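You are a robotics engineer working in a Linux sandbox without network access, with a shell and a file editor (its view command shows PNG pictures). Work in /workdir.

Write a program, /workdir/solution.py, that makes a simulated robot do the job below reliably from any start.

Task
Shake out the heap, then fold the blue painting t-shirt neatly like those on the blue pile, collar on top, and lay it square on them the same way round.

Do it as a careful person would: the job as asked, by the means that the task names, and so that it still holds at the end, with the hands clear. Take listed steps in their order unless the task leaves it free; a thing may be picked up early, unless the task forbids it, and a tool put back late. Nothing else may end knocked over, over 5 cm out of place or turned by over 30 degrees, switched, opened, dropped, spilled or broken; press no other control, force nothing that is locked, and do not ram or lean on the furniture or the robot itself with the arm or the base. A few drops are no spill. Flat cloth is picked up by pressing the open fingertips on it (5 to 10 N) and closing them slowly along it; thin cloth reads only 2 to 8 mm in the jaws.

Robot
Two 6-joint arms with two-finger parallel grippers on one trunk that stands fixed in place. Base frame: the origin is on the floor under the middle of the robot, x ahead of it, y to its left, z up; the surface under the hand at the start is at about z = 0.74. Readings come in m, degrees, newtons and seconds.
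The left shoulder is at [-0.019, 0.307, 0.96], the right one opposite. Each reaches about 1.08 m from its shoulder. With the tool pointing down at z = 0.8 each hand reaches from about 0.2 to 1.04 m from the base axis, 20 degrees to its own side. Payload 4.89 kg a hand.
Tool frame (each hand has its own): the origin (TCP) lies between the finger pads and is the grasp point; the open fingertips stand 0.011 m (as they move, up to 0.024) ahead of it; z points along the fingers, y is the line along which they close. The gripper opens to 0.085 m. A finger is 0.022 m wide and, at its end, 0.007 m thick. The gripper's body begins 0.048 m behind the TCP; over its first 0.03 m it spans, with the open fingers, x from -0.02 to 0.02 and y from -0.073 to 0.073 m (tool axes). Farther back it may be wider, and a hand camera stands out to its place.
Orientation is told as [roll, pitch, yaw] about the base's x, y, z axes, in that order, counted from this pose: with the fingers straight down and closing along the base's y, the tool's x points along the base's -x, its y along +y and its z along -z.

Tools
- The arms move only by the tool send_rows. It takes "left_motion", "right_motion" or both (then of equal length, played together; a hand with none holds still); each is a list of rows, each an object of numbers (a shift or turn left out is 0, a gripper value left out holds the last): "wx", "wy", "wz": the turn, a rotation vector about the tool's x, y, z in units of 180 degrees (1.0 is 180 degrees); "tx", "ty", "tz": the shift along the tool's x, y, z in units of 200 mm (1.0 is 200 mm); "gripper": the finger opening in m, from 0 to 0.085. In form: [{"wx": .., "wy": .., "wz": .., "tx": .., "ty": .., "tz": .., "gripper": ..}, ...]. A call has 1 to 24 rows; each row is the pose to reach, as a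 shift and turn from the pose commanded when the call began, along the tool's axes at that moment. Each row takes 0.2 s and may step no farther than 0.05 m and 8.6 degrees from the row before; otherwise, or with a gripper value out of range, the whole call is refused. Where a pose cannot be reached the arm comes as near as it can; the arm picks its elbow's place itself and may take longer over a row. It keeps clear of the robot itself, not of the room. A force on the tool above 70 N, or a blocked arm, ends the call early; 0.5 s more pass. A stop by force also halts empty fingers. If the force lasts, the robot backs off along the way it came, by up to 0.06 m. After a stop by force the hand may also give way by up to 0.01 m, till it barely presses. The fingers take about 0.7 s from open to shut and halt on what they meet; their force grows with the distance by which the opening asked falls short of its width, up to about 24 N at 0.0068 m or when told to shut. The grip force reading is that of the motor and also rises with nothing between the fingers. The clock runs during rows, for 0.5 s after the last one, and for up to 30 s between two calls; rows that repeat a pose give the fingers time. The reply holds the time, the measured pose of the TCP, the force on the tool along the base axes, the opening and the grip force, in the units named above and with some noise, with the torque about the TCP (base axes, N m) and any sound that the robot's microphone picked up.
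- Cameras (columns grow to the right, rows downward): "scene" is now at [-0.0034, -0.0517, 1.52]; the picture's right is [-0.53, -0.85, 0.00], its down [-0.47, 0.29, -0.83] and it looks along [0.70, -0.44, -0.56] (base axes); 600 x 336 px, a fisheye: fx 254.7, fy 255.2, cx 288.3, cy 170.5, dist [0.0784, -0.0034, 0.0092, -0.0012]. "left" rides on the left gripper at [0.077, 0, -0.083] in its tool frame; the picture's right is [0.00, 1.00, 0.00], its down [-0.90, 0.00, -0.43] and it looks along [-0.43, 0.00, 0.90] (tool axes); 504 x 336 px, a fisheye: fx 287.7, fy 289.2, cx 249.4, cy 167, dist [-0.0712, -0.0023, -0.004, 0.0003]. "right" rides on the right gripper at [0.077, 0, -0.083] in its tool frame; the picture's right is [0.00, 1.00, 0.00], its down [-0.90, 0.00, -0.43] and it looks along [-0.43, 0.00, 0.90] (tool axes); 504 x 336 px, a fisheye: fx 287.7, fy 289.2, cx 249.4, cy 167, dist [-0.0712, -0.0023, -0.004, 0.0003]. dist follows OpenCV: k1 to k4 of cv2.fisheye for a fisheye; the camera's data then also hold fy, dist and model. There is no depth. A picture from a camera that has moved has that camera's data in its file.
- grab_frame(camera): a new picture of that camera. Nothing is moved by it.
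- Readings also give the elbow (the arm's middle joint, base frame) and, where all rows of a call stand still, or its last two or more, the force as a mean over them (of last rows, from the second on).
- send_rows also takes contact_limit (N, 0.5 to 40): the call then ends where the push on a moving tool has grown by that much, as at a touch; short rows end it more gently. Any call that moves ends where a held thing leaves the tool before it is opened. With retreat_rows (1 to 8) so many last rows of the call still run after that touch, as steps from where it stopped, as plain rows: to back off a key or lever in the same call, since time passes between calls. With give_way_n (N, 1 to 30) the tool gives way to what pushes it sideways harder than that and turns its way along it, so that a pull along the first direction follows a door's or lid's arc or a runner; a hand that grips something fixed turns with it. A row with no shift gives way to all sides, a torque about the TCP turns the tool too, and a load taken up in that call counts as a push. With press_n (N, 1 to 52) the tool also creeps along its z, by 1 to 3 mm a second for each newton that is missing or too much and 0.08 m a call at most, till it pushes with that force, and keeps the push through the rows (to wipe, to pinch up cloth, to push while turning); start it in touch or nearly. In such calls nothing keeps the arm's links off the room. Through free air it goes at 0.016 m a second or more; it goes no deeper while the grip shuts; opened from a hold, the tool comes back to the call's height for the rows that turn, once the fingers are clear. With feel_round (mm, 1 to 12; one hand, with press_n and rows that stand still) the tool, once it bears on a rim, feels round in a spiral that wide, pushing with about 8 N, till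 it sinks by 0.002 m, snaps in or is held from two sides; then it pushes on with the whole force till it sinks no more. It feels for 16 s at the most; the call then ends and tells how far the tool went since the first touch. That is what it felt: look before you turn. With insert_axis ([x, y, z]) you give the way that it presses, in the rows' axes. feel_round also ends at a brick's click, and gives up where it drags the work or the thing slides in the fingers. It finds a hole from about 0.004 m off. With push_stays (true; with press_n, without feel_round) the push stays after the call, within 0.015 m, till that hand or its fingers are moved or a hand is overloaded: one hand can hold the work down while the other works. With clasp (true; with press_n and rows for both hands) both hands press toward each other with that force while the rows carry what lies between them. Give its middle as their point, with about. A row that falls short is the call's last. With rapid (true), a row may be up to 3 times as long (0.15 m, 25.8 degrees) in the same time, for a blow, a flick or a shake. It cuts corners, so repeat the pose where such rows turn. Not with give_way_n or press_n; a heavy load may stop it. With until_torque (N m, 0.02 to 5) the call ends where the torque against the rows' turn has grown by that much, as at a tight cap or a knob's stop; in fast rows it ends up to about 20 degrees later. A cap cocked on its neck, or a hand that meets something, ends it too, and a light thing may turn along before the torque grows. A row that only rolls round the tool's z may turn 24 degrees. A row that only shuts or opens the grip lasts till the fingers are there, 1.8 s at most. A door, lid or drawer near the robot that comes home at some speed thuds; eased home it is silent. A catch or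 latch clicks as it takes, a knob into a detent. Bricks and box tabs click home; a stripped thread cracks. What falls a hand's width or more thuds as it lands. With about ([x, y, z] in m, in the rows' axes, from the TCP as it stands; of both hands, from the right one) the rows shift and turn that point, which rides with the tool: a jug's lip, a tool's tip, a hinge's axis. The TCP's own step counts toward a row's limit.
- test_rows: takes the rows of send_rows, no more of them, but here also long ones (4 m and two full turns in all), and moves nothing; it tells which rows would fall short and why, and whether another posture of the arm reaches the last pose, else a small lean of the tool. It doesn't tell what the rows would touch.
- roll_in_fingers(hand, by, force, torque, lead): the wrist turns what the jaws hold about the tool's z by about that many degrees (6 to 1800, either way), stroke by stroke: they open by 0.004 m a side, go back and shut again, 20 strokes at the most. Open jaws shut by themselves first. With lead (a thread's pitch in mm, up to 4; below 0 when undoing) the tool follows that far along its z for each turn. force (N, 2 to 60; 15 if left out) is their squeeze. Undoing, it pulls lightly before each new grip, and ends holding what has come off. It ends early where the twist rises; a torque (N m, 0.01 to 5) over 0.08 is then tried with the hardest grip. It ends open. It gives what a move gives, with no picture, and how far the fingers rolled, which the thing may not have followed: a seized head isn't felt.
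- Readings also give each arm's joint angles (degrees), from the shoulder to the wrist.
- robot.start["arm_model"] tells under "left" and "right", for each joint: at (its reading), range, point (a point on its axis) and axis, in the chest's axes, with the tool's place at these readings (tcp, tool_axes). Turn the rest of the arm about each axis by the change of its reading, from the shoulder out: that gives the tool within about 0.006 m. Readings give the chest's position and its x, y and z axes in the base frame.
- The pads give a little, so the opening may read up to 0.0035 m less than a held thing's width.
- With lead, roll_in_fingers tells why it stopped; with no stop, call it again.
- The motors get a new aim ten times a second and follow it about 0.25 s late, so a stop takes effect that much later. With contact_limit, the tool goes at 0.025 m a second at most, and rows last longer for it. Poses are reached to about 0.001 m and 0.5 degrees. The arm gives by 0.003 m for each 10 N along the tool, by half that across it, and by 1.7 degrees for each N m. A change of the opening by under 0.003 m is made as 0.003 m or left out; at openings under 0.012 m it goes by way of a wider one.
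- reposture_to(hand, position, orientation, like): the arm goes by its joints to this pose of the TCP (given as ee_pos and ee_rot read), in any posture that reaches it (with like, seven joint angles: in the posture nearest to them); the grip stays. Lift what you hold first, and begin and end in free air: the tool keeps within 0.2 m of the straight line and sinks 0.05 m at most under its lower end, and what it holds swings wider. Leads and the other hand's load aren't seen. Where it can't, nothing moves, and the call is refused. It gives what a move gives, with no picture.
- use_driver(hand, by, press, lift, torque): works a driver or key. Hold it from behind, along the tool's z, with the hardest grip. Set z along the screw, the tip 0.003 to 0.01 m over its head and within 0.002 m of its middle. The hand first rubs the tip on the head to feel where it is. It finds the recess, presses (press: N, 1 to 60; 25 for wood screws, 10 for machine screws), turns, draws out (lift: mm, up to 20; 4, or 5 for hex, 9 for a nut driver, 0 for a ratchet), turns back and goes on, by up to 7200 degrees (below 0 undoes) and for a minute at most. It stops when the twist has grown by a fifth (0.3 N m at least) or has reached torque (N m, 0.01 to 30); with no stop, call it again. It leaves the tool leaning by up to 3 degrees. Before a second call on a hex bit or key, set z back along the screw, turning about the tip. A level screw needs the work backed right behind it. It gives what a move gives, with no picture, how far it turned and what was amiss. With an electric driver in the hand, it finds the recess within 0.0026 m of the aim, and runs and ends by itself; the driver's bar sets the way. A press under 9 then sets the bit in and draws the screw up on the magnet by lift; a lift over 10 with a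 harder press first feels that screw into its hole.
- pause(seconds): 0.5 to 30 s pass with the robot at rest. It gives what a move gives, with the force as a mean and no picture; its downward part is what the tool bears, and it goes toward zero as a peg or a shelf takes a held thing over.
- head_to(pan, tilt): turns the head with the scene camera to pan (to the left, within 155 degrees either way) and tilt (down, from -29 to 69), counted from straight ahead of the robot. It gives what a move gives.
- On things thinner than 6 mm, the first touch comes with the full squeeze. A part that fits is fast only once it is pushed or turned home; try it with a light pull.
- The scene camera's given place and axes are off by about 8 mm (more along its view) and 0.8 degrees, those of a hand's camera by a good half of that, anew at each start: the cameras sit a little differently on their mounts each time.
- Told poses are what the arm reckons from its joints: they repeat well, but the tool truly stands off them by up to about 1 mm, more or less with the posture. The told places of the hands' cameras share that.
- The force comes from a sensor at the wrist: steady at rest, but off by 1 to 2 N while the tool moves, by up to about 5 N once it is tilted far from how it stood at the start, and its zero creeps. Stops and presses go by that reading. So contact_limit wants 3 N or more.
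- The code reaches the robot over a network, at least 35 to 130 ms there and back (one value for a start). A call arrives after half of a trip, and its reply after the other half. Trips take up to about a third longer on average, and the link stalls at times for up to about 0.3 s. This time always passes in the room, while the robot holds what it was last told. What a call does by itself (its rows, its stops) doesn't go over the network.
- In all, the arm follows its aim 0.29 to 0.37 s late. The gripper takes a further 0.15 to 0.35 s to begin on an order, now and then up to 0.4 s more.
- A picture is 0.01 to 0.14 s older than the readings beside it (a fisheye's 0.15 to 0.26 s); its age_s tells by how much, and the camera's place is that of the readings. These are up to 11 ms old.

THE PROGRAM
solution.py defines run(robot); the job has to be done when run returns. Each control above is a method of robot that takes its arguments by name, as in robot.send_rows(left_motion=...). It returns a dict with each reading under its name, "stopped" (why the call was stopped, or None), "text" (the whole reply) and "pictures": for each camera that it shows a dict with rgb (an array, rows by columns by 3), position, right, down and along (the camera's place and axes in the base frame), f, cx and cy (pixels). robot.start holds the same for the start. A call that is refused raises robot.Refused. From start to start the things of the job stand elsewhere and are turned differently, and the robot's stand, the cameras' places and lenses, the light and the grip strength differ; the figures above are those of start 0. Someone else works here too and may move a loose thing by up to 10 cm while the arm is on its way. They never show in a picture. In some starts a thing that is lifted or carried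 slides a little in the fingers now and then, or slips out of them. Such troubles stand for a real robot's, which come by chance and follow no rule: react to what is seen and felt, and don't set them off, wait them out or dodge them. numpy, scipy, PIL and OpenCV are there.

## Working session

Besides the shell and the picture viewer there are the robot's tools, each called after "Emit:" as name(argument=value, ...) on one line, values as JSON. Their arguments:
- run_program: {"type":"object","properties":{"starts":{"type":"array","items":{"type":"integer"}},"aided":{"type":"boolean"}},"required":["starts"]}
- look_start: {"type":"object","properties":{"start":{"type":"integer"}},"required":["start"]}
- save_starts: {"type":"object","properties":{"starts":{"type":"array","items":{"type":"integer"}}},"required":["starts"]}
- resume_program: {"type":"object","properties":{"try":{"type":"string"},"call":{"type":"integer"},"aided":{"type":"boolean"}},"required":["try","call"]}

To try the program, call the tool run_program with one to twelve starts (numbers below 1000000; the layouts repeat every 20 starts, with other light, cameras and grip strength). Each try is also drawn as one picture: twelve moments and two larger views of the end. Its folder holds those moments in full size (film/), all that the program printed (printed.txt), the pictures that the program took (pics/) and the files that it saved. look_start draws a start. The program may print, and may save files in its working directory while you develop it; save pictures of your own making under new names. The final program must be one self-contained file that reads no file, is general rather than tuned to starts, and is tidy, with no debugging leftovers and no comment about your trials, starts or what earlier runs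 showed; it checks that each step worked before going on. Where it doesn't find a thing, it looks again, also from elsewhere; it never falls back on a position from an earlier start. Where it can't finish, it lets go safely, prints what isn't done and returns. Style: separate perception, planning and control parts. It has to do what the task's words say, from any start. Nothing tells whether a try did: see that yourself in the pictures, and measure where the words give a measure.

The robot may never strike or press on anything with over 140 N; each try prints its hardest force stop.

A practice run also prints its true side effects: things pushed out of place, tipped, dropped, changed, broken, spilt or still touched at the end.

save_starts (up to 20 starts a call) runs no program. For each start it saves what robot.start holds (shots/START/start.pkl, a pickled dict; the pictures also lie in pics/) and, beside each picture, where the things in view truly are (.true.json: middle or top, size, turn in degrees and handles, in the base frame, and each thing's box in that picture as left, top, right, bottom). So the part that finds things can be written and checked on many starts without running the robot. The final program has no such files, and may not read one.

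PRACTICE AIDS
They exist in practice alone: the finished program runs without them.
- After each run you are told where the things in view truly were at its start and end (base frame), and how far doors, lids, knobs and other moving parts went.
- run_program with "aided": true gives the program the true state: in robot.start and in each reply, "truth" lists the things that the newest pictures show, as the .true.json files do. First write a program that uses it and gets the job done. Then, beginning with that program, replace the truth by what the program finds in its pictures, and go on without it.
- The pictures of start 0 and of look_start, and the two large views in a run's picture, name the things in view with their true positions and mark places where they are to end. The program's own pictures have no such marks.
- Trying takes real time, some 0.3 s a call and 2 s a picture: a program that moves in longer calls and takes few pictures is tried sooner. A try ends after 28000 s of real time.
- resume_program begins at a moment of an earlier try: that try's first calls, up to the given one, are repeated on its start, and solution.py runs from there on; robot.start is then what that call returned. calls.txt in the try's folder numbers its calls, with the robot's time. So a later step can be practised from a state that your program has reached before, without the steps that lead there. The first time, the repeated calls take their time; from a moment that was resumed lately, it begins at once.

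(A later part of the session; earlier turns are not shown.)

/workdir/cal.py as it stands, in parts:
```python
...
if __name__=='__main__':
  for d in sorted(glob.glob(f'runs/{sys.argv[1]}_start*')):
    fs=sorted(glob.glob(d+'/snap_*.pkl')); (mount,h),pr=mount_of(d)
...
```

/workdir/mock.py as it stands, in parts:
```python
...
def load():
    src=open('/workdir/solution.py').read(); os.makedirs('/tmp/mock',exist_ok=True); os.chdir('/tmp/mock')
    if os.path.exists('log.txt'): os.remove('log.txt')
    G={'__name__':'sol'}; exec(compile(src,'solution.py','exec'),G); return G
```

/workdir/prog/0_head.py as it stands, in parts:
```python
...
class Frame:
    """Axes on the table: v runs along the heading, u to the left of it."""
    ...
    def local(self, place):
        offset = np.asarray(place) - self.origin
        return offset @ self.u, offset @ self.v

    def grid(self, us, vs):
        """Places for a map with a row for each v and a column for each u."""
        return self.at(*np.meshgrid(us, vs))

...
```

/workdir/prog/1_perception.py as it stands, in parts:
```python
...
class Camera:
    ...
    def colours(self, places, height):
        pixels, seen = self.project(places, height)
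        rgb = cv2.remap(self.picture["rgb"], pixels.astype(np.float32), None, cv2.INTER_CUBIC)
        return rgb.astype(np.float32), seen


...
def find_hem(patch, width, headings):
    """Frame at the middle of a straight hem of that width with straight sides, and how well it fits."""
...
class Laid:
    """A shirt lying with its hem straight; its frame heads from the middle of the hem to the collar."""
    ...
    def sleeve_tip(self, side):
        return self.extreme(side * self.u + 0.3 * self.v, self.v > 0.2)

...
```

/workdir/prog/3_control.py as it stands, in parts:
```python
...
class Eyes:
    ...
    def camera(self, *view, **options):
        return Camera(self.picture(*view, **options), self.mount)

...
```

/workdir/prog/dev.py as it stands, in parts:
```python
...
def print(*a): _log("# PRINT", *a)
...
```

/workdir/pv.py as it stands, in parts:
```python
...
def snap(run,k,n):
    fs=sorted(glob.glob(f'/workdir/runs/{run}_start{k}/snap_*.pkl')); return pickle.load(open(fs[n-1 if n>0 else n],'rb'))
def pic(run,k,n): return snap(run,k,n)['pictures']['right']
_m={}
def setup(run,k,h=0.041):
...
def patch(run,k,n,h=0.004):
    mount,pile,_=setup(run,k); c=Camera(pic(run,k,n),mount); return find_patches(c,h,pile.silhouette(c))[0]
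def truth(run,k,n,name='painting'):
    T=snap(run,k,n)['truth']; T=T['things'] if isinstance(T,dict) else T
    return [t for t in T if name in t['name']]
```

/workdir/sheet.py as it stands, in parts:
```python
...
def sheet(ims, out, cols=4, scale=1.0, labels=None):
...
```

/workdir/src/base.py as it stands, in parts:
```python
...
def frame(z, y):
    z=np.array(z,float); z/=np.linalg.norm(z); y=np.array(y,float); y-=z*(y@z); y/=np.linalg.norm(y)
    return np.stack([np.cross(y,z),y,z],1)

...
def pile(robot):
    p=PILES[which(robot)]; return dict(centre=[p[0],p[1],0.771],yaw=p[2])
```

```bash
cd /workdir && python dig.py 018 && python - <<'E'
from pv import *
import json
for k in (0,):
    T=snap('018',k,-1)['truth']; T=T['things'] if isinstance(T,dict) else T
    for t in T: print(json.dumps(t)[:900])
E
```

```text
== runs/018_start0
  survey@2 <8> {open None} shake_out@28 g4.0,3.5 s=425:1.2 <9> <10> {open 1.000 .320 .285 F F} shake_out@72 g4.0,4.0 s=321:2.8 <11> {open 1.000 .318 .431 F T} slide@103 <12> {laid .984 .519 -.316 -80.636 .322 .431} {sleeves -.210 -.138 F .187 -.107 F .006 .431} fold_near_side@115 g2.5 g2.7 <13> g4.5 g3.2 <14> <15> {laid 1.000 .495 -.366 -70.000 .322 .431} <16> {open .993 .322 .431 F T} slide@167 <17> {laid .963 .523 -.326 -80.636 .324 .433} {sleeves -.230 -.103 F .245 -.101 T -.002 .431} fold_near_side@177 g3.2 <18> g3.5 <19> {laid .965 .509 -.338 -83.363 .326 .431} {sleeves -.235 -.097 T .243 -.109 T .004 .431} fold_near_side@201 g2.7,4.0 <20> {laid .995 .522 -.333 -79.954 .246 .437} {crease -.123 -.123 -.040 .435} fold_far_side@216 g2.5,3.2 <21> {laid .980 .500 -.329 -80.295 .174 .437} slide@231 <22> {pile .701 -.018 -6.229 .176 .209 .036} <23> {laid .987 .755 -.378 183.363 .174 .439} drape@249 g3.2,3.2 <24> <25> {draped -.006 -.320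 .000 .089 -.089} fold_onto_pile@275 <26> inspect@291 <27> {placed -.003 -.014 2.000}
== runs/018_start1
  survey@2 <8> <9> _run_module_as_main@26 {PRINT Not done: the pile of folded shirts is not to be seen}
== runs/018_start3
  survey@2 <8> {open None} shake_out@29 g4.0,3.2 s=450:1.8 <9> <10> {open 1.000 .314 .287 F F} shake_out@76 g2.9,3.6 s=317:2.4 <11> {open 1.000 .318 .433 F T} slide@112 <12> {laid 1.000 .521 -.318 -82.000 .318 .429} {sleeves -.240 -.109 T .207 -.128 F .006 .429} fold_near_side@124 g2.5 <13> g4.0 <14> {laid 1.000 .529 -.325 -74.636 .318 .429} {sleeves -.238 -.114 T .224 -.096 F .001 .427} fold_near_side@150 g2.9 <15> g4.0 <16> {laid 1.000 .543 -.331 -66.317 .318 .429} <17> {open 1.000 .318 .429 F T} slide@177 <18> {laid 1.000 .528 -.318 -82.000 .314 .431} {sleeves -.238 -.118 T .241 -.100 T -.002 .429} fold_near_side@187 g4.3,3.6 <19> {laid 1.000 .553 -.313 -85.000 .250 .433} {crease -.131 -.115 -.025 .433} fold_far_side@206 g3.6,4.3 <20> {laid .950 .533 -.309 -85.275 .176 .431} slide@226 <21> {pile .721 -.118 8.647 .176 .212 .036} <22> {laid .940 .753 -.376 183.635 .174 .435} drape@242 g3.2,2.5 <23> <24> {draped .000 -.324 .000 .089 -.089} fold_onto_pile@266 <25> inspect@283 <26> {placed -.002 -.013 .000}
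== runs/018_start4
  survey@2 <8> {open None} shake_out@29 g4.0,4.8 s=450:2.2 <9> <10> {open 1.000 .314 .293 T F} shake_out@74 g3.6,4.0 s=315:3.7 <11> {open 1.000 .310 .407 F T} slide@110 <12> {laid 1.000 .534 -.324 -82.954 .314 .405} {sleeves -.205 -.127 F .193 -.084 F .000 .400} fold_near_side@125 g2.4 g2.0 <13> g3.6 g1.6 <14> {laid 1.000 .542 -.335 -82.682 .314 .405} {sleeves -.241 -.110 T .239 -.104 T .005 .402} fold_near_side@173 g4.0,3.2 <15> {laid .975 .567 -.326 -81.593 .238 .411} {crease -.122 -.112 -.036 .407} fold_far_side@193 g2.0,2.4 <16> {laid 1.000 .554 -.319 -83.236 .186 .411} slide@210 <17> {pile .661 -.057 -14.036 .174 .208 .038} <18> {laid .995 .761 -.371 184.726 .186 .417} drape@227 g2.0,1.6 {!! the cloth is not in the fingers} put_down@237 <19> {laid 1.000 .583 -.385 185.000 .194 .215} <20> {open None} shake_out@245 g6.0,3.6 s=275:2.5 <21> {open None} open_out@279 g3.6 <22> {open None} shake_out@296 g2.8,2.8 s=275:1.9 <23> {open None} shake_out@332 g3.6,4.0 {time limit}
== runs/018_start6
  survey@2 <8> {open None} shake_out@29 g4.1,3.1 s=450:1.9 <9> {open 1.000 .318 .297 F F} shake_out@73 g4.1,3.7 s=319:3.6 <10> <11> {open 1.000 .318 .433 F T} slide@110 <12> {laid 1.000 .520 -.318 -80.636 .318 .427} {sleeves -.240 -.115 T .185 -.119 F .006 .427} fold_near_side@122 g2.0 <13> g2.7 <14> {laid 1.000 .538 -.327 -67.000 .318 .429} <15> {open 1.000 .318 .429 F T} slide@150 <16> {laid 1.000 .530 -.319 -82.000 .318 .429} {sleeves -.239 -.118 T .232 -.102 T .001 .428} fold_near_side@161 g2.7,2.7 <17> {laid 1.000 .551 -.315 -82.955 .250 .431} {crease -.128 -.118 -.022 .431} fold_far_side@182 g3.1,3.1 <18> {laid .977 .533 -.308 -83.023 .182 .435} slide@198 <19> {pile .790 -.120 2.489 .174 .212 .036} <20> {laid .970 .754 -.376 183.636 .182 .437} drape@215 g0.0,1.7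 {!! the cloth is not in the fingers} put_down@221 <21> {laid .982 .758 -.379 183.023 .182 .429} drape@228 g2.0,3.7 <22> <23> {draped -.013 -.323 4.579 .093 -.093} fold_onto_pile@253 <24> inspect@271 <25> {placed .001 -.010 .000}
== runs/018_start7
  survey@2 <8> {open None} shake_out@28 g4.0,3.2 s=450:2.0 <9> <10> {open .980 .314 .287 F F} shake_out@70 g3.2,4.4 s=303:3.5 <11> {open 1.000 .322 .431 F T} slide@105 <12> {laid 1.000 .518 -.314 -80.636 .318 .429} {sleeves -.243 -.098 T .182 -.100 F .012 .428} fold_near_side@118 g2.8 <13> g4.0 <14> {laid 1.000 .554 -.324 -76.954 .318 .429} {sleeves -.243 -.103 T .223 -.104 F .006 .428} fold_near_side@146 g2.8 <15> g2.4 <16> {laid 1.000 .594 -.332 -75.317 .318 .431} <17> {open 1.000 .318 .431 F T} slide@173 <18> {laid 1.000 .534 -.316 -83.295 .314 .435} {sleeves -.243 -.104 T .236 -.117 T .006 .434} fold_near_side@184 g4.4,4.4 <19> {laid 1.000 .550 -.312 -82.000 .242 .435} {crease -.121 -.121 -.036 .434} fold_far_side@203 g2.8,2.8 <20> {laid 1.000 .530 -.312 -82.000 .180 .435} slide@220 <21> {pile .704 -.057 2.182 .174 .210 .037} <22> {laid 1.000 .753 -.375 183.363 .178 .437} drape@238 g2.8,2.4 <23> <24> {draped .007 -.325 .000 .085 -.085} fold_onto_pile@262 <25> inspect@279 <26> {placed .016 -.005 2.000}
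== runs/018_start8
  survey@2 <8> <9> {open None} shake_out@31 g4.4,4.0 s=450:1.6 <10> {open 1.000 .316 .287 F F} shake_out@76 g2.9,4.0 s=319:3.2 <11> <12> {open 1.000 .320 .435 F T} slide@113 <13> {laid 1.000 .526 -.316 -80.635 .320 .431} {sleeves -.224 -.117 F .195 -.110 F .002 .430} fold_near_side@126 g2.4 g2.0 <14> g3.5 g4.4 <15> <16> {laid 1.000 .563 -.341 -73.000 .318 .431} <17> {open 1.000 .318 .431 F T} slide@175 <18> {laid 1.000 .528 -.310 -82.000 .318 .437} {sleeves -.231 -.116 F .230 -.101 T -.002 .434} fold_near_side@185 g2.4 <19> g4.0 <20> {laid 1.000 .522 -.329 -86.363 .318 .423} {sleeves -.181 -.093 F .233 -.072 F -.016 .408} fold_near_side@214 g4.0,4.4 <21> {laid .985 .549 -.326 -90.045 .246 .423} {crease -.120 -.130 -.024 .417} fold_far_side@232 g2.4,3.3 <22> {laid .975 .546 -.321 -96.726 .190 .425} slide@249 <23> {pile .771 -.039 20.229 .176 .206 .037} <24> {laid .982 .761 -.374 183.914 .190 .431} drape@266 g3.3,2.0 <25> <26> {draped .029 -.320 -5.719 .101 -.097} fold_onto_pile@291 <27> inspect@310 <28> {placed -.000 -.012 -6.000}
== runs/018_start9
  survey@2 <8> {open None} shake_out@29 g3.5,3.5 s=450:2.9 <9> <10> {open 1.000 .314 .289 T F} shake_out@72 g3.1,3.5 s=318:4.8 <11> {open 1.000 .306 .403 F T} slide@107 <12> {laid 1.000 .543 -.319 -84.318 .314 .403} {sleeves -.210 -.141 F .230 -.088 T .001 .395} fold_near_side@120 g2.7 <13> g2.3 <14> {laid 1.000 .515 -.331 -86.635 .316 .401} {sleeves -.220 -.105 F .248 -.105 T .000 .398} fold_near_side@148 g3.9 <15> g3.9 <16> {laid 1.000 .493 -.345 -88.273 .314 .401} <17> {open 1.000 .314 .403 F T} slide@183 <18> {laid .995 .519 -.326 -82.273 .306 .401} {sleeves -.242 -.102 T .232 -.112 T .012 .399} fold_near_side@192 g4.3,3.5 <19> {laid .977 .544 -.317 -79.559 .242 .407} {crease -.121 -.121 -.046 .403} fold_far_side@213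 g2.0,2.0 <20> {laid .977 .539 -.310 -82.954 .180 .411} slide@230 <21> {pile .656 -.063 11.116 .174 .206 .037} <22> {laid .958 .757 -.374 183.363 .178 .415} drape@247 g2.0,2.7 <23> <24> {draped -.015 -.303 1.144 .086 -.087} fold_onto_pile@272 <25> inspect@288 <26> {placed .002 -.009 .000}
== runs/018_start13
  survey@2 <8> {open None} shake_out@28 g3.6,3.6 s=475:1.2 <9> <10> {open 1.000 .318 .305 T F} shake_out@76 g3.9,4.4 s=321:3.3 <11> {open 1.000 .316 .433 F T} slide@112 <12> {laid 1.000 .531 -.312 -82.000 .318 .431} {sleeves -.186 -.128 F .194 -.085 F -.006 .427} fold_near_side@127 g3.1 g1.6 <13> g3.9 g3.9 <14> <15> {laid 1.000 .539 -.324 -71.636 .318 .423} <16> {open 1.000 .318 .423 F T} slide@181 <17> {laid 1.000 .532 -.320 -81.318 .316 .425} {sleeves -.215 -.126 F .249 -.093 T -.006 .422} fold_near_side@190 g3.1 <18> g3.6 <19> {laid 1.000 .533 -.323 -87.318 .318 .415} {sleeves -.170 -.104 F .250 -.067 F -.018 .408} fold_near_side@221 g4.4,2.9 <20> {laid .823 .561 -.314 -93.045 .270 .427} {crease -.144 -.117 -.006 .427} fold_far_side@240 g2.1,2.3 <21> {laid .935 .535 -.309 -93.046 .180 .429} slide@255 <22> {pile .651 -.051 -7.235 .174 .208 .038} <23> {laid .908 .751 -.372 184.591 .180 .433} drape@271 g1.6,2.9 <24> <25> {draped -.037 -.335 9.090 .075 -.076} fold_onto_pile@296 <26> inspect@313 <27> {placed -.018 -.017 10.000}
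== runs/018_start15
  survey@2 <8> {open None} shake_out@30 g3.6,3.6 s=475:1.5 <9> <10> {open 1.000 .316 .301 F F} shake_out@76 g4.0,4.4 s=318:3.0 <11> <12> {open .997 .318 .433 F T} slide@112 <13> {laid 1.000 .523 -.314 -80.977 .322 .435} {sleeves -.241 -.107 T .198 -.114 F -.002 .432} fold_near_side@124 g2.4 <14> g4.4 <15> {laid 1.000 .533 -.323 -76.613 .320 .433} {sleeves -.239 -.116 T .232 -.095 T -.008 .430} fold_near_side@153 g3.6,3.6 <16> {laid .997 .560 -.314 -77.636 .246 .433} {crease -.124 -.119 -.034 .432} fold_far_side@172 g2.0,4.0 <17> {laid .997 .547 -.314 -80.363 .178 .435} slide@192 <18> {pile .654 -.061 16.032 .176 .206 .036} <19> {laid .995 .759 -.377 183.022 .178 .437} drape@210 g2.8,3.2 <20> <21> {draped .008 -.309 .000 .089 -.087} fold_onto_pile@235 <22> inspect@253 <23> {placed .002 -.009 -2.000}
== runs/018_start16
  survey@2 <8> <9> {open None} shake_out@31 g3.5,4.1 s=475:1.2 <10> <11> {open 1.000 .318 .307 T F} shake_out@76 g3.2,3.5 s=319:3.2 <12> {open .976 .314 .399 F T} slide@112 <13> {laid .991 .531 -.321 -82.272 .314 .397} {sleeves -.213 -.113 F .197 -.095 F .006 .391} fold_near_side@127 g3.5 g2.4 <14> g3.5 g5.1 <15> {laid .995 .546 -.335 -76.954 .314 .393} {sleeves -.234 -.111 T .227 -.098 F .004 .392} fold_near_side@178 g2.4 <16> g4.3 <17> {laid 1.000 .566 -.341 -70.275 .314 .395} <18> {open 1.000 .314 .393 F T} slide@204 <19> {laid 1.000 .530 -.314 -82.000 .312 .399} {sleeves -.232 -.116 T .241 -.101 T .000 .399} fold_near_side@214 g4.1,4.1 <20> {laid .947 .562 -.303 -83.363 .238 .407} {crease -.117 -.122 -.030 .406} fold_far_side@237 g2.7,2.4 <21> {laid .995 .553 -.301 -85.682 .192 .413} slide@254 <22> {pile .779 -.002 -.000 .176 .206 .036} <23> {laid .990 .762 -.370 184.252 .190 .415} drape@271 g3.5,2.4 <24> <25> {draped .013 -.309 .000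 .087 -.089} fold_onto_pile@296 <26> inspect@312 <27> {placed .019 -.013 -2.000}
== runs/018_start17
  survey@2 <8> {open None} shake_out@25 g3.6,3.2 s=450:2.2 <9> {open 1.000 .314 .289 F F} shake_out@68 g3.2,3.6 s=318:3.0 <10> {open 1.000 .318 .433 F T} slide@102 <11> {laid 1.000 .525 -.314 -81.317 .318 .433} {sleeves -.210 -.128 F .188 -.100 F .002 .432} fold_near_side@116 g2.4 g1.2 {!! the cloth is not in the fingers} put_down@132 <12> {laid 1.000 .520 -.342 -81.932 .310 .411} {sleeves -.199 -.099 F .148 -.057 F .024 .408} fold_near_side@137 g4.1 g4.1 <13> g6.8 g0.0 {!! the cloth is not in the fingers} put_down@181 <14> {laid 1.000 .491 -.374 -85.000 .318 .419} <15> {open 1.000 .318 .421 F T} slide@188 <16> {laid .913 .520 -.345 -86.539 .294 .405} {sleeves -.230 -.078 F .151 -.125 F .050 .396} fold_near_side@198 g4.1,4.1 <17> {laid .803 .556 -.345 -87.221 .218 .397} {crease -.123 -.075 .008 .391} fold_far_side@217 g3.2,2.7 <18> {laid .886 .536 -.335 -80.911 .192 .407} slide@231 <19> {pile .678 -.042 -20.695 .174 .206 .037} <20> {laid .891 .763 -.371 187.726 .190 .413} drape@247 g2.7,2.7 <21> <22> {draped -.062 -.328 6.856 .107 -.113} fold_onto_pile@272 <23> inspect@289 <24> {placed .003 -.002 8.000}
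{"name": "blue painting t-shirt", "centre": [0.69, -0.02, 0.797], "corners": [[0.586, -0.093, 0.805], [0.793, -0.117, 0.781], [0.813, 0.054, 0.793], [0.606, 0.079, 0.798]], "top_z": 0.82, "own_corners": [[0.802, -0.007, 0.798], [0.8, -0.056, 0.798], [0.684, -0.073, 0.796], [0.678, 0.028, 0.801]], "lies_open": 0.26, "neck": [0.783, -0.033, 0.787]}
{"name": "folded blue t-shirt", "centre": [0.705, -0.018, 0.771], "size": [0.189, 0.229, 0.021], "yaw": -97.0, "tilt": 0, "foot_top_z": [0.761, 0.782]}
{"name": "folded blue t-shirt", "centre": [0.715, -0.022, 0.75], "size": [0.189, 0.229, 0.021], "yaw": -99.0, "tilt": 0, "foot_top_z": [0.738, 0.762]}
{"name": "light switch rocker", "centre": [1.084, -0.05, 1.193], "handles": [[1.084, -0.05, 1.173]], "moves": "turns", "axis": [0.0, -1.0, 0.0], "pivot": [1.085, -0.05, 1.193], "now": 7.0, "shut_open": [-7.0, 7.0]}
```

```bash
cd /workdir && python ov.py 4 0.0009 0.36 0.80 018 0:-1 3:-1 6:-1 7:-1 9:-1 15:-1 16:-1 17:-1 && ls runs/018_start0 && cat sheet.py geo.py m2.py
```

```text
calls.txt
film
film.png
log.txt
pics
printed.txt
snap_01.pkl
snap_02.pkl
snap_03.pkl
snap_04.pkl
snap_05.pkl
snap_06.pkl
snap_07.pkl
snap_08.pkl
snap_09.pkl
snap_10.pkl
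snap_11.pkl
snap_12.pkl
snap_13.pkl
snap_14.pkl
snap_15.pkl
snap_16.pkl
snap_17.pkl
snap_18.pkl
snap_19.pkl
snap_20.pkl
snap_21.pkl
snap_22.pkl
snap_23.pkl
snap_24.pkl
snap_25.pkl
snap_26.pkl
snap_27.pkl
solution.py
import sys, glob, pickle, re, numpy as np, cv2
from PIL import Image
def sheet(ims, out, cols=4, scale=1.0, labels=None):
    H=max(i.shape[0] for i in ims); W=max(i.shape[1] for i in ims)
    rows=(len(ims)+cols-1)//cols
    S=np.zeros((rows*H,cols*W,3),'u1')
    for k,i in enumerate(ims):
        r,c=divmod(k,cols); S[r*H:r*H+i.shape[0],c*W:c*W+i.shape[1]]=i if i.ndim==3 else i[...,None]
        if labels: cv2.putText(S,str(labels[k]),(c*W+4,r*H+16),0,0.5,(255,0,0),1,cv2.LINE_AA)
    if scale!=1: S=cv2.resize(S,None,fx=scale,fy=scale,interpolation=cv2.INTER_AREA if scale<1 else cv2.INTER_CUBIC)
    Image.fromarray(S).save(out)
if __name__=='__main__':
    cols=int(sys.argv[1]); scale=float(sys.argv[2]); fs=[]
    for a in sys.argv[3:]: fs+=sorted(glob.glob(a))
    sheet([np.array(Image.open(f).convert('RGB')) for f in fs],'view/s.png',cols,scale,[re.sub(r'runs/|pics/|.png|.jpg','',f) for f in fs])
import numpy as np, cv2
def project(p, P):
    d=np.asarray(P,float)-p['position']
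    x=d@p['right']; y=d@p['down']; z=d@p['along']
    r=np.hypot(x,y); th=np.arctan2(r,z); k=p['dist']
    t2=th*th
    td=th*(1+t2*(k[0]+t2*(k[1]+t2*(k[2]+t2*k[3]))))
    s=td/np.maximum(r,1e-9)
    return np.stack([p['f']*x*s+p['cx'], p['fy']*y*s+p['cy']],-1), th
def ortho(p,z=0.74,x0=0.1,x1=1.2,y0=-1.5,y1=0.4,res=0.002):
    xs=np.arange(x1,x0,-res); ys=np.arange(y1,y0,-res)
    X,Y=np.meshgrid(xs,ys,indexing='ij')
    uv,th=project(p,np.stack([X,Y,np.full_like(X,z)],-1))
    uv[th>1.35]=-10
    return cv2.remap(p['rgb'],uv[...,0].astype('f4'),uv[...,1].astype('f4'),cv2.INTER_CUBIC)
import mock, numpy as np, sys, json, glob, types
G=mock.load(); globals().update({k:v for k,v in G.items() if not k.startswith('_') and k!='print'})
class M(mock.Mock):
    taut=0.43
    def rep(s):
        r=super().rep(); 
        pl,pr=np.array(r['left_ee_pos']),np.array(r['right_ee_pos']); d=pl-pr; n=np.linalg.norm(d)
        r['right_mean force']=list(d/n*max(0,(n-s.taut)*100)); r['left_mean force']=[-v for v in r['right_mean force']]; r['stopped']=None; r['left_wrist_force']=r['right_wrist_force']=[0,0,7]
        return r
def laid(frame,width,length,face_up=False):
    L=types.SimpleNamespace(frame=frame,width=width,length=length,face_up=face_up)
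    L.hem_corner=lambda side: np.array([side*width/2,0.0]); L.hem_at=lambda u:0
    L.sleeve_tip=lambda side: np.array([side*(width/2+0.092),0.325]); L.edges=types.SimpleNamespace(top_at=lambda u:0.385); L.neck=np.array([0,0.43])
    u,v=frame.local(CHART); L.patch=types.SimpleNamespace(mask=(abs(u)<width/2)&(v>0)&(v<length))
    return L
def step(name,f):
    t=R.t
    try: f()
    except (Setback,mock.Refused) as e: print('   !!',name,repr(e))
    print('  ',name,round(R.t-t,1),end='')
def piles():
    for k in range(20):
        T=[t for f in glob.glob(f'/workdir/shots/{k}/pics/*.true.json') for t in json.load(open(f))['things'] if 'folded' in t['name']]
        if T: p=max(T,key=lambda t:t['centre'][2]); yield k,Folded(Frame(p['centre'][:2],p['yaw']+90),0.176,0.208,0.041,1)
def look(fr): E.picture(fr.at(0,0.21),0.46,0.11)
if __name__=='__main__':
    R=M(0); J=Job(R); H=J.hands; E=J.eyes; E.pile=dict(piles())[18]
    for taut in (0.39,0.43,0.48):
        R.taut=taut; E.picture((0.59,-0.38),0.46,0.11)
        step(f'shake {taut}',lambda:J.shake_out(Hold([np.array([0.545,-0.29]),np.array([0.648,-0.47])],0.3,LAY_ENDS['any'])))
    for taut in (0.25,0.45,0.55):
        R.taut=taut; E.picture((0.59,-0.38),0.46,0.11)
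        step(f'again {taut}',lambda:J.shake_out(Hold([np.array([0.4,-0.3]),np.array([0.42,-0.55])],0.44,LAY_ENDS['away'])))
    step('fetch',lambda:H.carry(plan_fetch(np.array([0.8,-0.6]))))
    R.taut=0.285
    for up in (False,True):
        fr=Frame((0.43,-0.51),0); look(fr)
        step(f'hem {up}',lambda:J.shake_out(plan_hem_hold(laid(fr,0.315,0.29,up),0.016)))
        fr=Frame(LAY_ENDS['away' if up else 'toward'].origin+[0.01,-0.145],LAY_ENDS['away' if up else 'toward'].heading+180); look(fr)
        step('slide',lambda:J.slide(laid(fr,0.315,0.43),SIDE_FOLD_FRAME)); look(fr)
        step(f'hem again',lambda:J.shake_out(plan_hem_hold(laid(fr,0.315,0.43,False),0.016)))
    look(SIDE_FOLD_FRAME)
    for side in (-1,1): step('sleeve',lambda:H.carry(plan_sleeve_lift(laid(SIDE_FOLD_FRAME,0.315,0.43),side,0.008),clearance=0.08))
    for side in (-1,1):
        s=laid(SIDE_FOLD_FRAME,0.315,0.43); s.sleeve_tip=lambda side: np.array([side*0.18,0.32]); s.patch.mask=np.linalg.norm(CHART-SIDE_FOLD_FRAME.at(0,0.32),axis=-1)<0.18
        step('pull',lambda:H.carry(plan_sleeve_pull(s,side,0.014),clearance=0.08))
    look(SIDE_FOLD_FRAME)
    step('side1',lambda:H.carry(plan_side_fold(laid(SIDE_FOLD_FRAME,0.315,0.43),-1,-0.092,-0.092,0.008))); look(SIDE_FOLD_FRAME)
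    step('side2',lambda:H.carry(plan_side_fold(laid(SIDE_FOLD_FRAME,0.315,0.43),1,0.092,0.092,0.008))); look(SIDE_FOLD_FRAME)
    step('slide',lambda:J.slide(laid(SIDE_FOLD_FRAME,0.184,0.43),DRAPE_FRAME)); look(DRAPE_FRAME)
    for k,pile in piles():
        print(k,pile.frame.origin,pile.frame.heading)
        look(DRAPE_FRAME)
        def drape():
            back,across,forth=plan_drape(laid(DRAPE_FRAME,0.184,0.43),pile,0.218,0.011)
            H.pinch({h:t[0] for h,t in back.items()}); H.go({h:t[1:] for h,t in back.items()}); H.shove(across); H.go(forth); H.release()
        step('drape',drape); E.picture(pile.frame.at(0,-0.2),0.34,0.03)
        def last():
            top=types.SimpleNamespace(frame=pile.frame.moved(0,-0.33,180),sides=(0.09,-0.09))
            tr=plan_last_fold(top,pile,0.218,0.02); H.gather(tr,CORNER_JAWS); H.go({h:t[2:] for h,t in tr.items()}); H.release()
        step('last',last); E.picture(pile.frame.origin,0.28,0.03)
```

View /workdir/view/s.png

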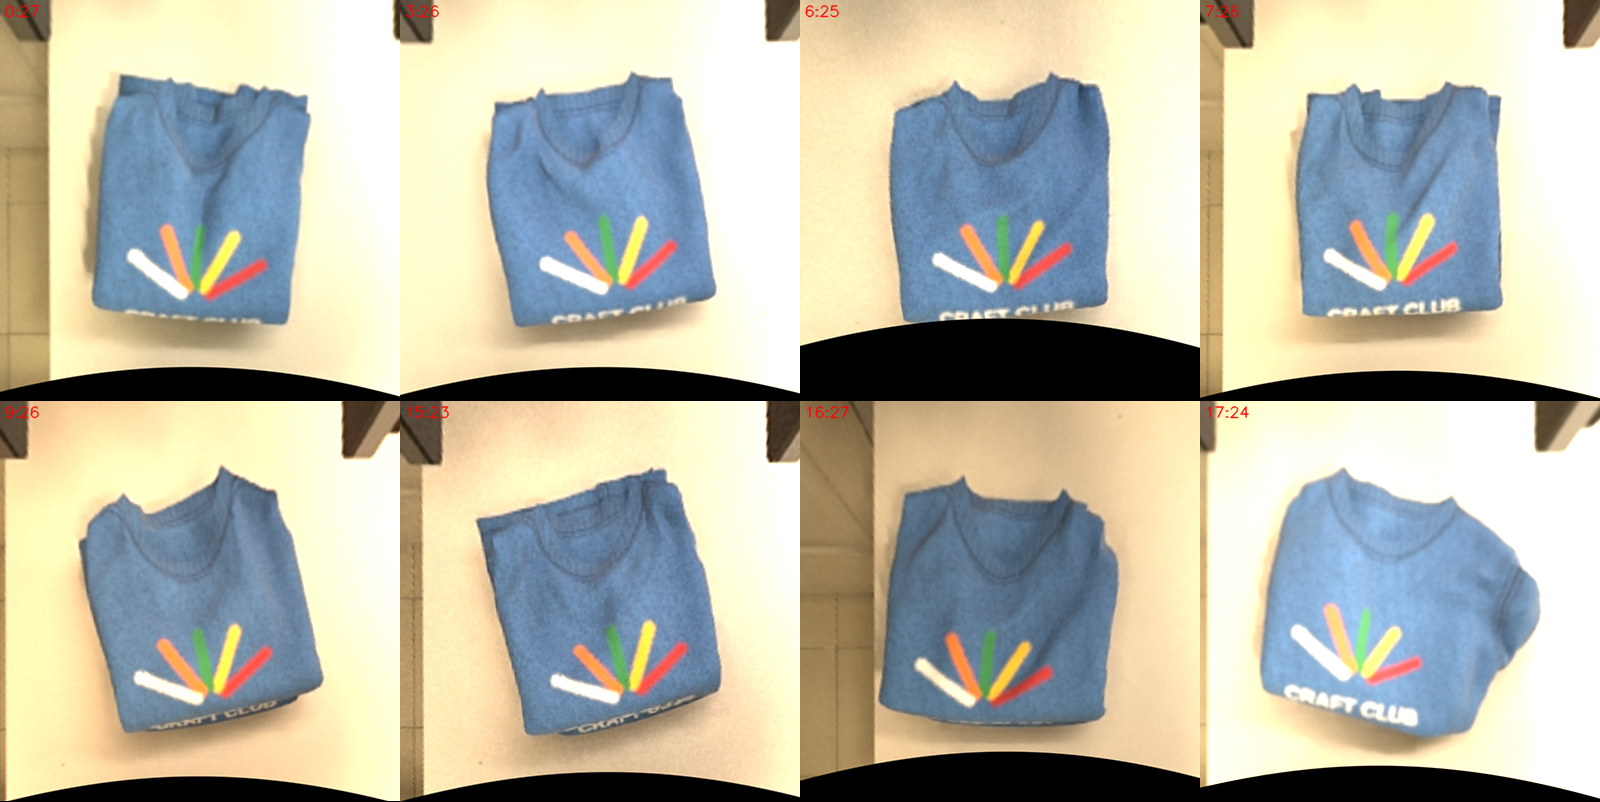

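```bash
cd /workdir && cat > ev.py <<'E'
"""ev.py RUN : true package vs pile at last snap of aided runs"""
import sys,glob,pickle,numpy as np
def unit(h): return np.array([np.cos(np.radians(h)),np.sin(np.radians(h))])
def report(sh,pile):
    h=pile['yaw']+90; v=unit(h); u=unit(h+90); c=np.array(pile['centre'][:2])
    C=np.array(sh['corners'])[:,:2]-c; U,V=C@u,C@v
    e=C[1]-C[0]; e2=C[2]-C[1]
    if abs(e@v)<abs(e2@v): e,e2=e2,e
    ang=(np.degrees(np.arctan2(e@u,e@v))+90)%180-90
    o=np.argsort(U); l,r=U[o[2:]].mean(),U[o[:2]].mean(); o=np.argsort(V); f,n=V[o[2:]].mean(),V[o[:2]].mean()
    W,L=pile['size'][:2]; N=np.array(sh['neck'][:2])-c
    return f"size {np.linalg.norm(e2):.3f}x{np.linalg.norm(e):.3f} ang {ang:+.1f} out L{l-W/2:+.3f} R{-r-W/2:+.3f} F{f-L/2:+.3f} N{-n-L/2:+.3f} neck u{N@u:+.3f} v{N@v:+.3f} top {sh['top_z']:.3f} open {sh['lies_open']}"
if __name__=='__main__':
  for d in sorted(glob.glob(f'runs/{sys.argv[1]}_start*'),key=lambda d:int(d.split('start')[1])):
    fs=sorted(glob.glob(d+'/snap_*.pkl')); T=pickle.load(open(fs[-1],'rb')).get('truth')
    if T is None: continue
    T=T['things'] if isinstance(T,dict) else T
    sh=[t for t in T if 'painting' in t['name']]; P=sorted([t for t in T if 'folded' in t['name']],key=lambda t:-t['centre'][2])
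    if sh and P: print(d.split('_')[1],report(sh[0],P[0]), 'pile2', np.round(np.array(P[-1]['centre'][:2])-P[0]['centre'][:2],3), P[-1]['yaw']-P[0]['yaw'])
E
python ev.py 018; python ev.py 017; python - <<'E'
from pv import *
for k in (0,3,4,6,7,8,9,13,15,16,17):
  for h in (0.037,0.042):
    import pv; pv._m.clear()
    m,p,c=setup('018',k,h); P=max(truth('018',k,7,'folded'),key=lambda t:t['centre'][2])
    f=Frame(P['centre'][:2],P['yaw']+90)
    print(k,h,np.round(f.local(p.frame.origin),4),round(p.frame.heading-f.heading,1),round(p.width,3),round(p.length,3),end=' | ')
  print()
E
```

```text
start0 size 0.172x0.208 ang +0.4 out L-0.010 R-0.006 F-0.016 N-0.005 neck u-0.005 v+0.079 top 0.820 open 0.26 pile2 [ 0.01  -0.004] -2.0
start1 size 0.058x0.216 ang -40.2 out L-0.273 R+0.240 F-0.259 N+0.184 neck u-0.231 v-0.311 top 0.851 open 0.2 pile2 [0.01  0.005] -2.0
start3 size 0.184x0.208 ang +0.2 out L-0.006 R-0.007 F-0.022 N-0.002 neck u-0.006 v+0.085 top 0.822 open 0.27 pile2 [0.011 0.012] -3.0
start6 size 0.185x0.183 ang +0.4 out L+0.001 R-0.008 F-0.035 N-0.004 neck u-0.007 v+0.082 top 0.822 open 0.27 pile2 [0.011 0.006] -3.0
start7 size 0.175x0.199 ang -4.7 out L-0.002 R-0.009 F-0.022 N-0.005 neck u+0.007 v+0.083 top 0.827 open 0.26 pile2 [0.01  0.005] -3.0
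start8 size 0.198x0.196 ang -2.5 out L+0.012 R-0.009 F-0.028 N-0.007 neck u-0.018 v+0.083 top 0.820 open 0.29 pile2 [0.009 0.009] -2.0
start9 size 0.186x0.181 ang +4.7 out L-0.002 R-0.003 F-0.032 N-0.014 neck u+0.002 v+0.093 top 0.827 open 0.26 pile2 [0.01  0.012] -3.0
start13 size 0.158x0.199 ang +5.0 out L-0.016 R-0.001 F-0.027 N+0.002 neck u-0.003 v+0.075 top 0.828 open 0.27 pile2 [ 0.009 -0.004] -3.0
start15 size 0.177x0.209 ang -3.6 out L+0.005 R-0.013 F-0.006 N-0.014 neck u-0.006 v+0.088 top 0.824 open 0.28 pile2 [0.009 0.012] -2.0
start16 size 0.168x0.170 ang +5.7 out L+0.010 R-0.015 F-0.040 N-0.020 neck u-0.002 v+0.092 top 0.823 open 0.26 pile2 [0.01  0.003] -2.0
start17 size 0.245x0.150 ang -5.6 out L-0.010 R+0.041 F-0.051 N-0.010 neck u+0.021 v+0.093 top 0.821 open 0.33 pile2 [0.009 0.004] -3.0
start0 size 0.167x0.211 ang +5.1 out L-0.013 R-0.005 F-0.009 N-0.011 neck u-0.006 v+0.093 top 0.831 open 0.27 pile2 [ 0.01  -0.004] -2.0
start3 size 0.183x0.187 ang +0.9 out L+0.004 R-0.015 F-0.033 N-0.007 neck u+0.013 v+0.088 top 0.834 open 0.27 pile2 [0.012 0.012] -2.0
start6 size 0.185x0.191 ang +5.7 out L+0.022 R-0.030 F-0.017 N-0.023 neck u+0.024 v+0.089 top 0.821 open 0.25 pile2 [0.012 0.004] 0.0
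start7 size 0.184x0.202 ang +3.8 out L+0.010 R-0.014 F-0.022 N-0.007 neck u+0.015 v+0.089 top 0.822 open 0.27 pile2 [0.011 0.005] -1.0
start8 size 0.189x0.203 ang +0.8 out L-0.019 R+0.012 F-0.001 N-0.023 neck u+0.008 v+0.093 top 0.826 open 0.29 pile2 [0.009 0.009] -2.0
start9 size 0.185x0.208 ang +4.0 out L-0.001 R-0.008 F-0.010 N-0.013 neck u-0.020 v+0.085 top 0.839 open 0.27 pile2 [0.01  0.012] -3.0
start15 size 0.177x0.201 ang -1.7 out L+0.007 R-0.015 F-0.010 N-0.016 neck u+0.016 v+0.102 top 0.824 open 0.27 pile2 [0.011 0.012] -1.0
0 0.037 [-0.0007 -0.0038] 0.8 0.174 0.21 | 0 0.042 [-0.0006 -0.0042] 0.8 0.174 0.21 | 
3 0.037 [ 0.0003 -0.0057] -0.5 0.174 0.212 | 3 0.042 [ 0.0004 -0.0057] -0.6 0.174 0.212 | 
4 0.037 [ 0.0007 -0.0015] 1.3 0.174 0.206 | 4 0.042 [ 0.0005 -0.0014] 1.0 0.174 0.206 | 
6 0.037 [-0.0012 -0.0054] 0.7 0.174 0.214 | 6 0.042 [-0.0011 -0.0057] 0.6 0.174 0.21 | 
7 0.037 [ 0.0011 -0.0028] 0.3 0.174 0.212 | 7 0.042 [ 0.0011 -0.0027] 0.3 0.174 0.21 | 
8 0.037 [ 0.0002 -0.0007] -0.0 0.176 0.21 | 8 0.042 [ 0.0004 -0.0011] 0.2 0.174 0.206 | 
9 0.037 [ 0.0018 -0.0018] -0.0 0.174 0.206 | 9 0.042 [ 0.0016 -0.0018] 0.1 0.174 0.206 | 
13 0.037 [ 0.0007 -0.004 ] -0.3 0.174 0.208 | 13 0.042 [ 0.0009 -0.004 ] 0.2 0.174 0.208 | 
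15 0.037 [-0.0009 -0.0021] 0.0 0.174 0.206 | 15 0.042 [-0.0002 -0.0021] 0.0 0.174 0.206 | 
16 0.037 [ 0.0017 -0.002 ] 1.0 0.176 0.206 | 16 0.042 [ 0.0006 -0.002 ] 1.0 0.174 0.206 | 
17 0.037 [ 0.0016 -0.0009] 0.3 0.174 0.206 | 17 0.042 [ 0.0014 -0.0009] 0.3 0.174 0.206 | 
```

```bash
cd /workdir && python sheet.py 3 1.0 'runs/018_start0/film.png' && ls runs/018_start0/film && python - <<'E'
from PIL import Image
print(Image.open('/workdir/runs/018_start0/film.png').size)
E
```

```text
00_0s.png
01_19s.png
02_40s.png
03_68s.png
04_87s.png
05_109s.png
06_130s.png
07_154s.png
08_182s.png
09_229s.png
10_262s.png
11_291s.png
(1280, 1000)
```

```bash
cd /workdir && python - <<'E'
from PIL import Image
import numpy as np
from sheet import sheet
ims=[]
for k in (0,3,7,9):
    im=np.array(Image.open(f'/workdir/runs/018_start{k}/film.png').convert('RGB')); ims.append(im[520:])
sheet(ims,'view/s.png',1,1.0)
E
```

```text
(no output)
```

View /workdir/view/s.png

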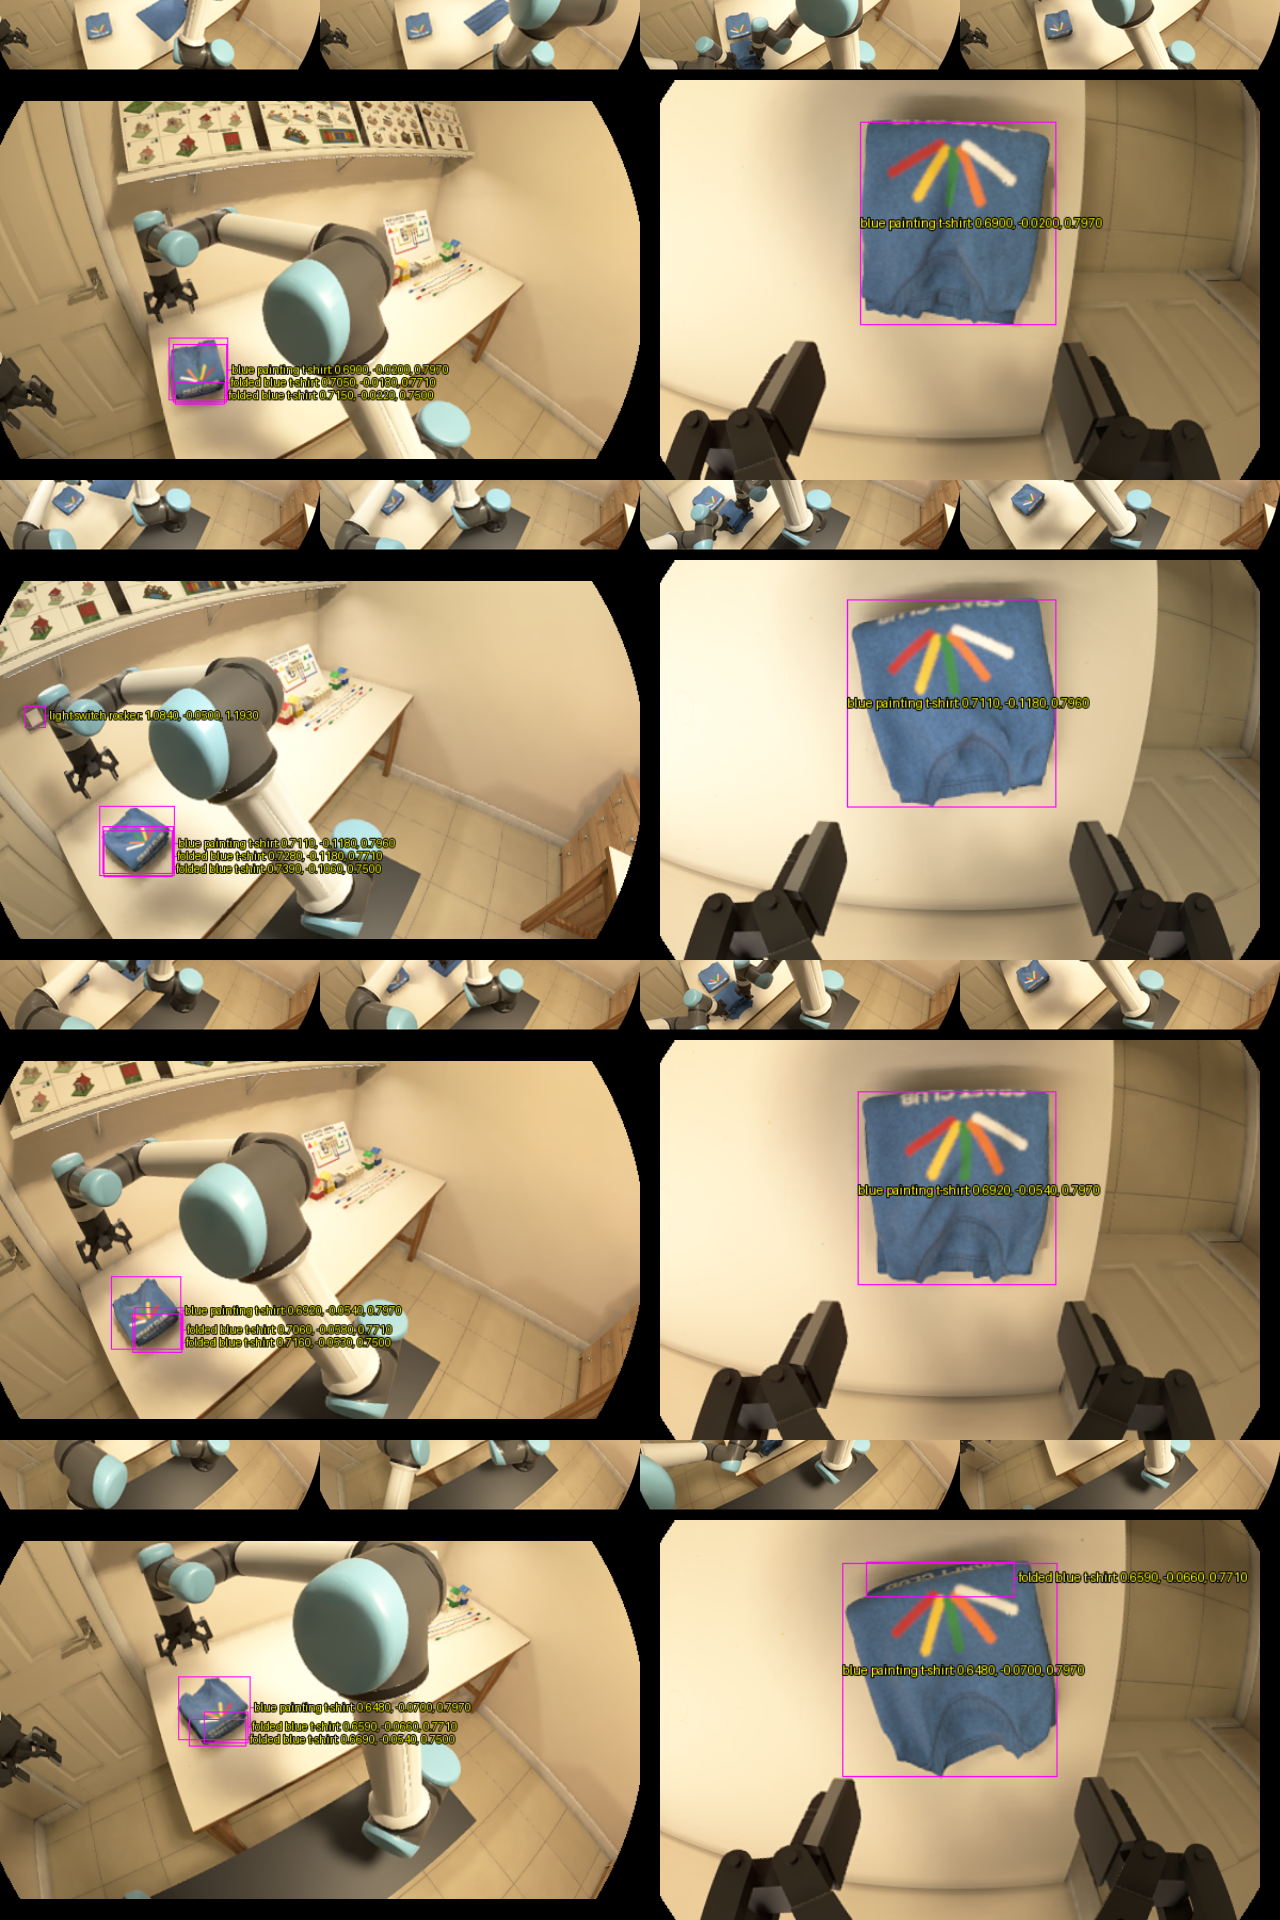

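```bash
cd /workdir && cat > sl.py <<'E'
"""sl.py RUN start:snaps ... : upper part of the shirt in its own frame"""
import sys
from pv import *
from sheet import sheet
run=sys.argv[1]; cols=int(sys.argv[2]); ims=[];L=[]
for a in sys.argv[3:]:
    k,ns=a.split(':'); k=int(k)
    for n in map(int,ns.split(',')):
        p=patch(run,k,n); fr,fit=find_hem(p,0.315,range(-130,-40,3)); s=Laid(p,fr,fit)
        us=np.arange(0.28,-0.28,-0.0012); vs=np.arange(0.46,0.2,-0.0012)
        im=np.clip(p.camera.colours(s.frame.grid(us,vs),0.004)[0]*1.5,0,255).astype('u1').copy()
        ims.append(im); L.append(f'{k}:{n} '+' '.join('%.0f,%.0f'%tuple(1000*(s.sleeve_tip(side)-s.neck)) for side in (1,-1)))
sheet(ims,'view/s.png',cols,1,L)
E
python sl.py 018 4 3:12,13,14,15 7:12,13,14,15 15:13,14,15,15 9:12,13,14,15 16:13,14,15,16 0:12,13,15,17 4:12,13,14,14
```

```text
(no output)
```

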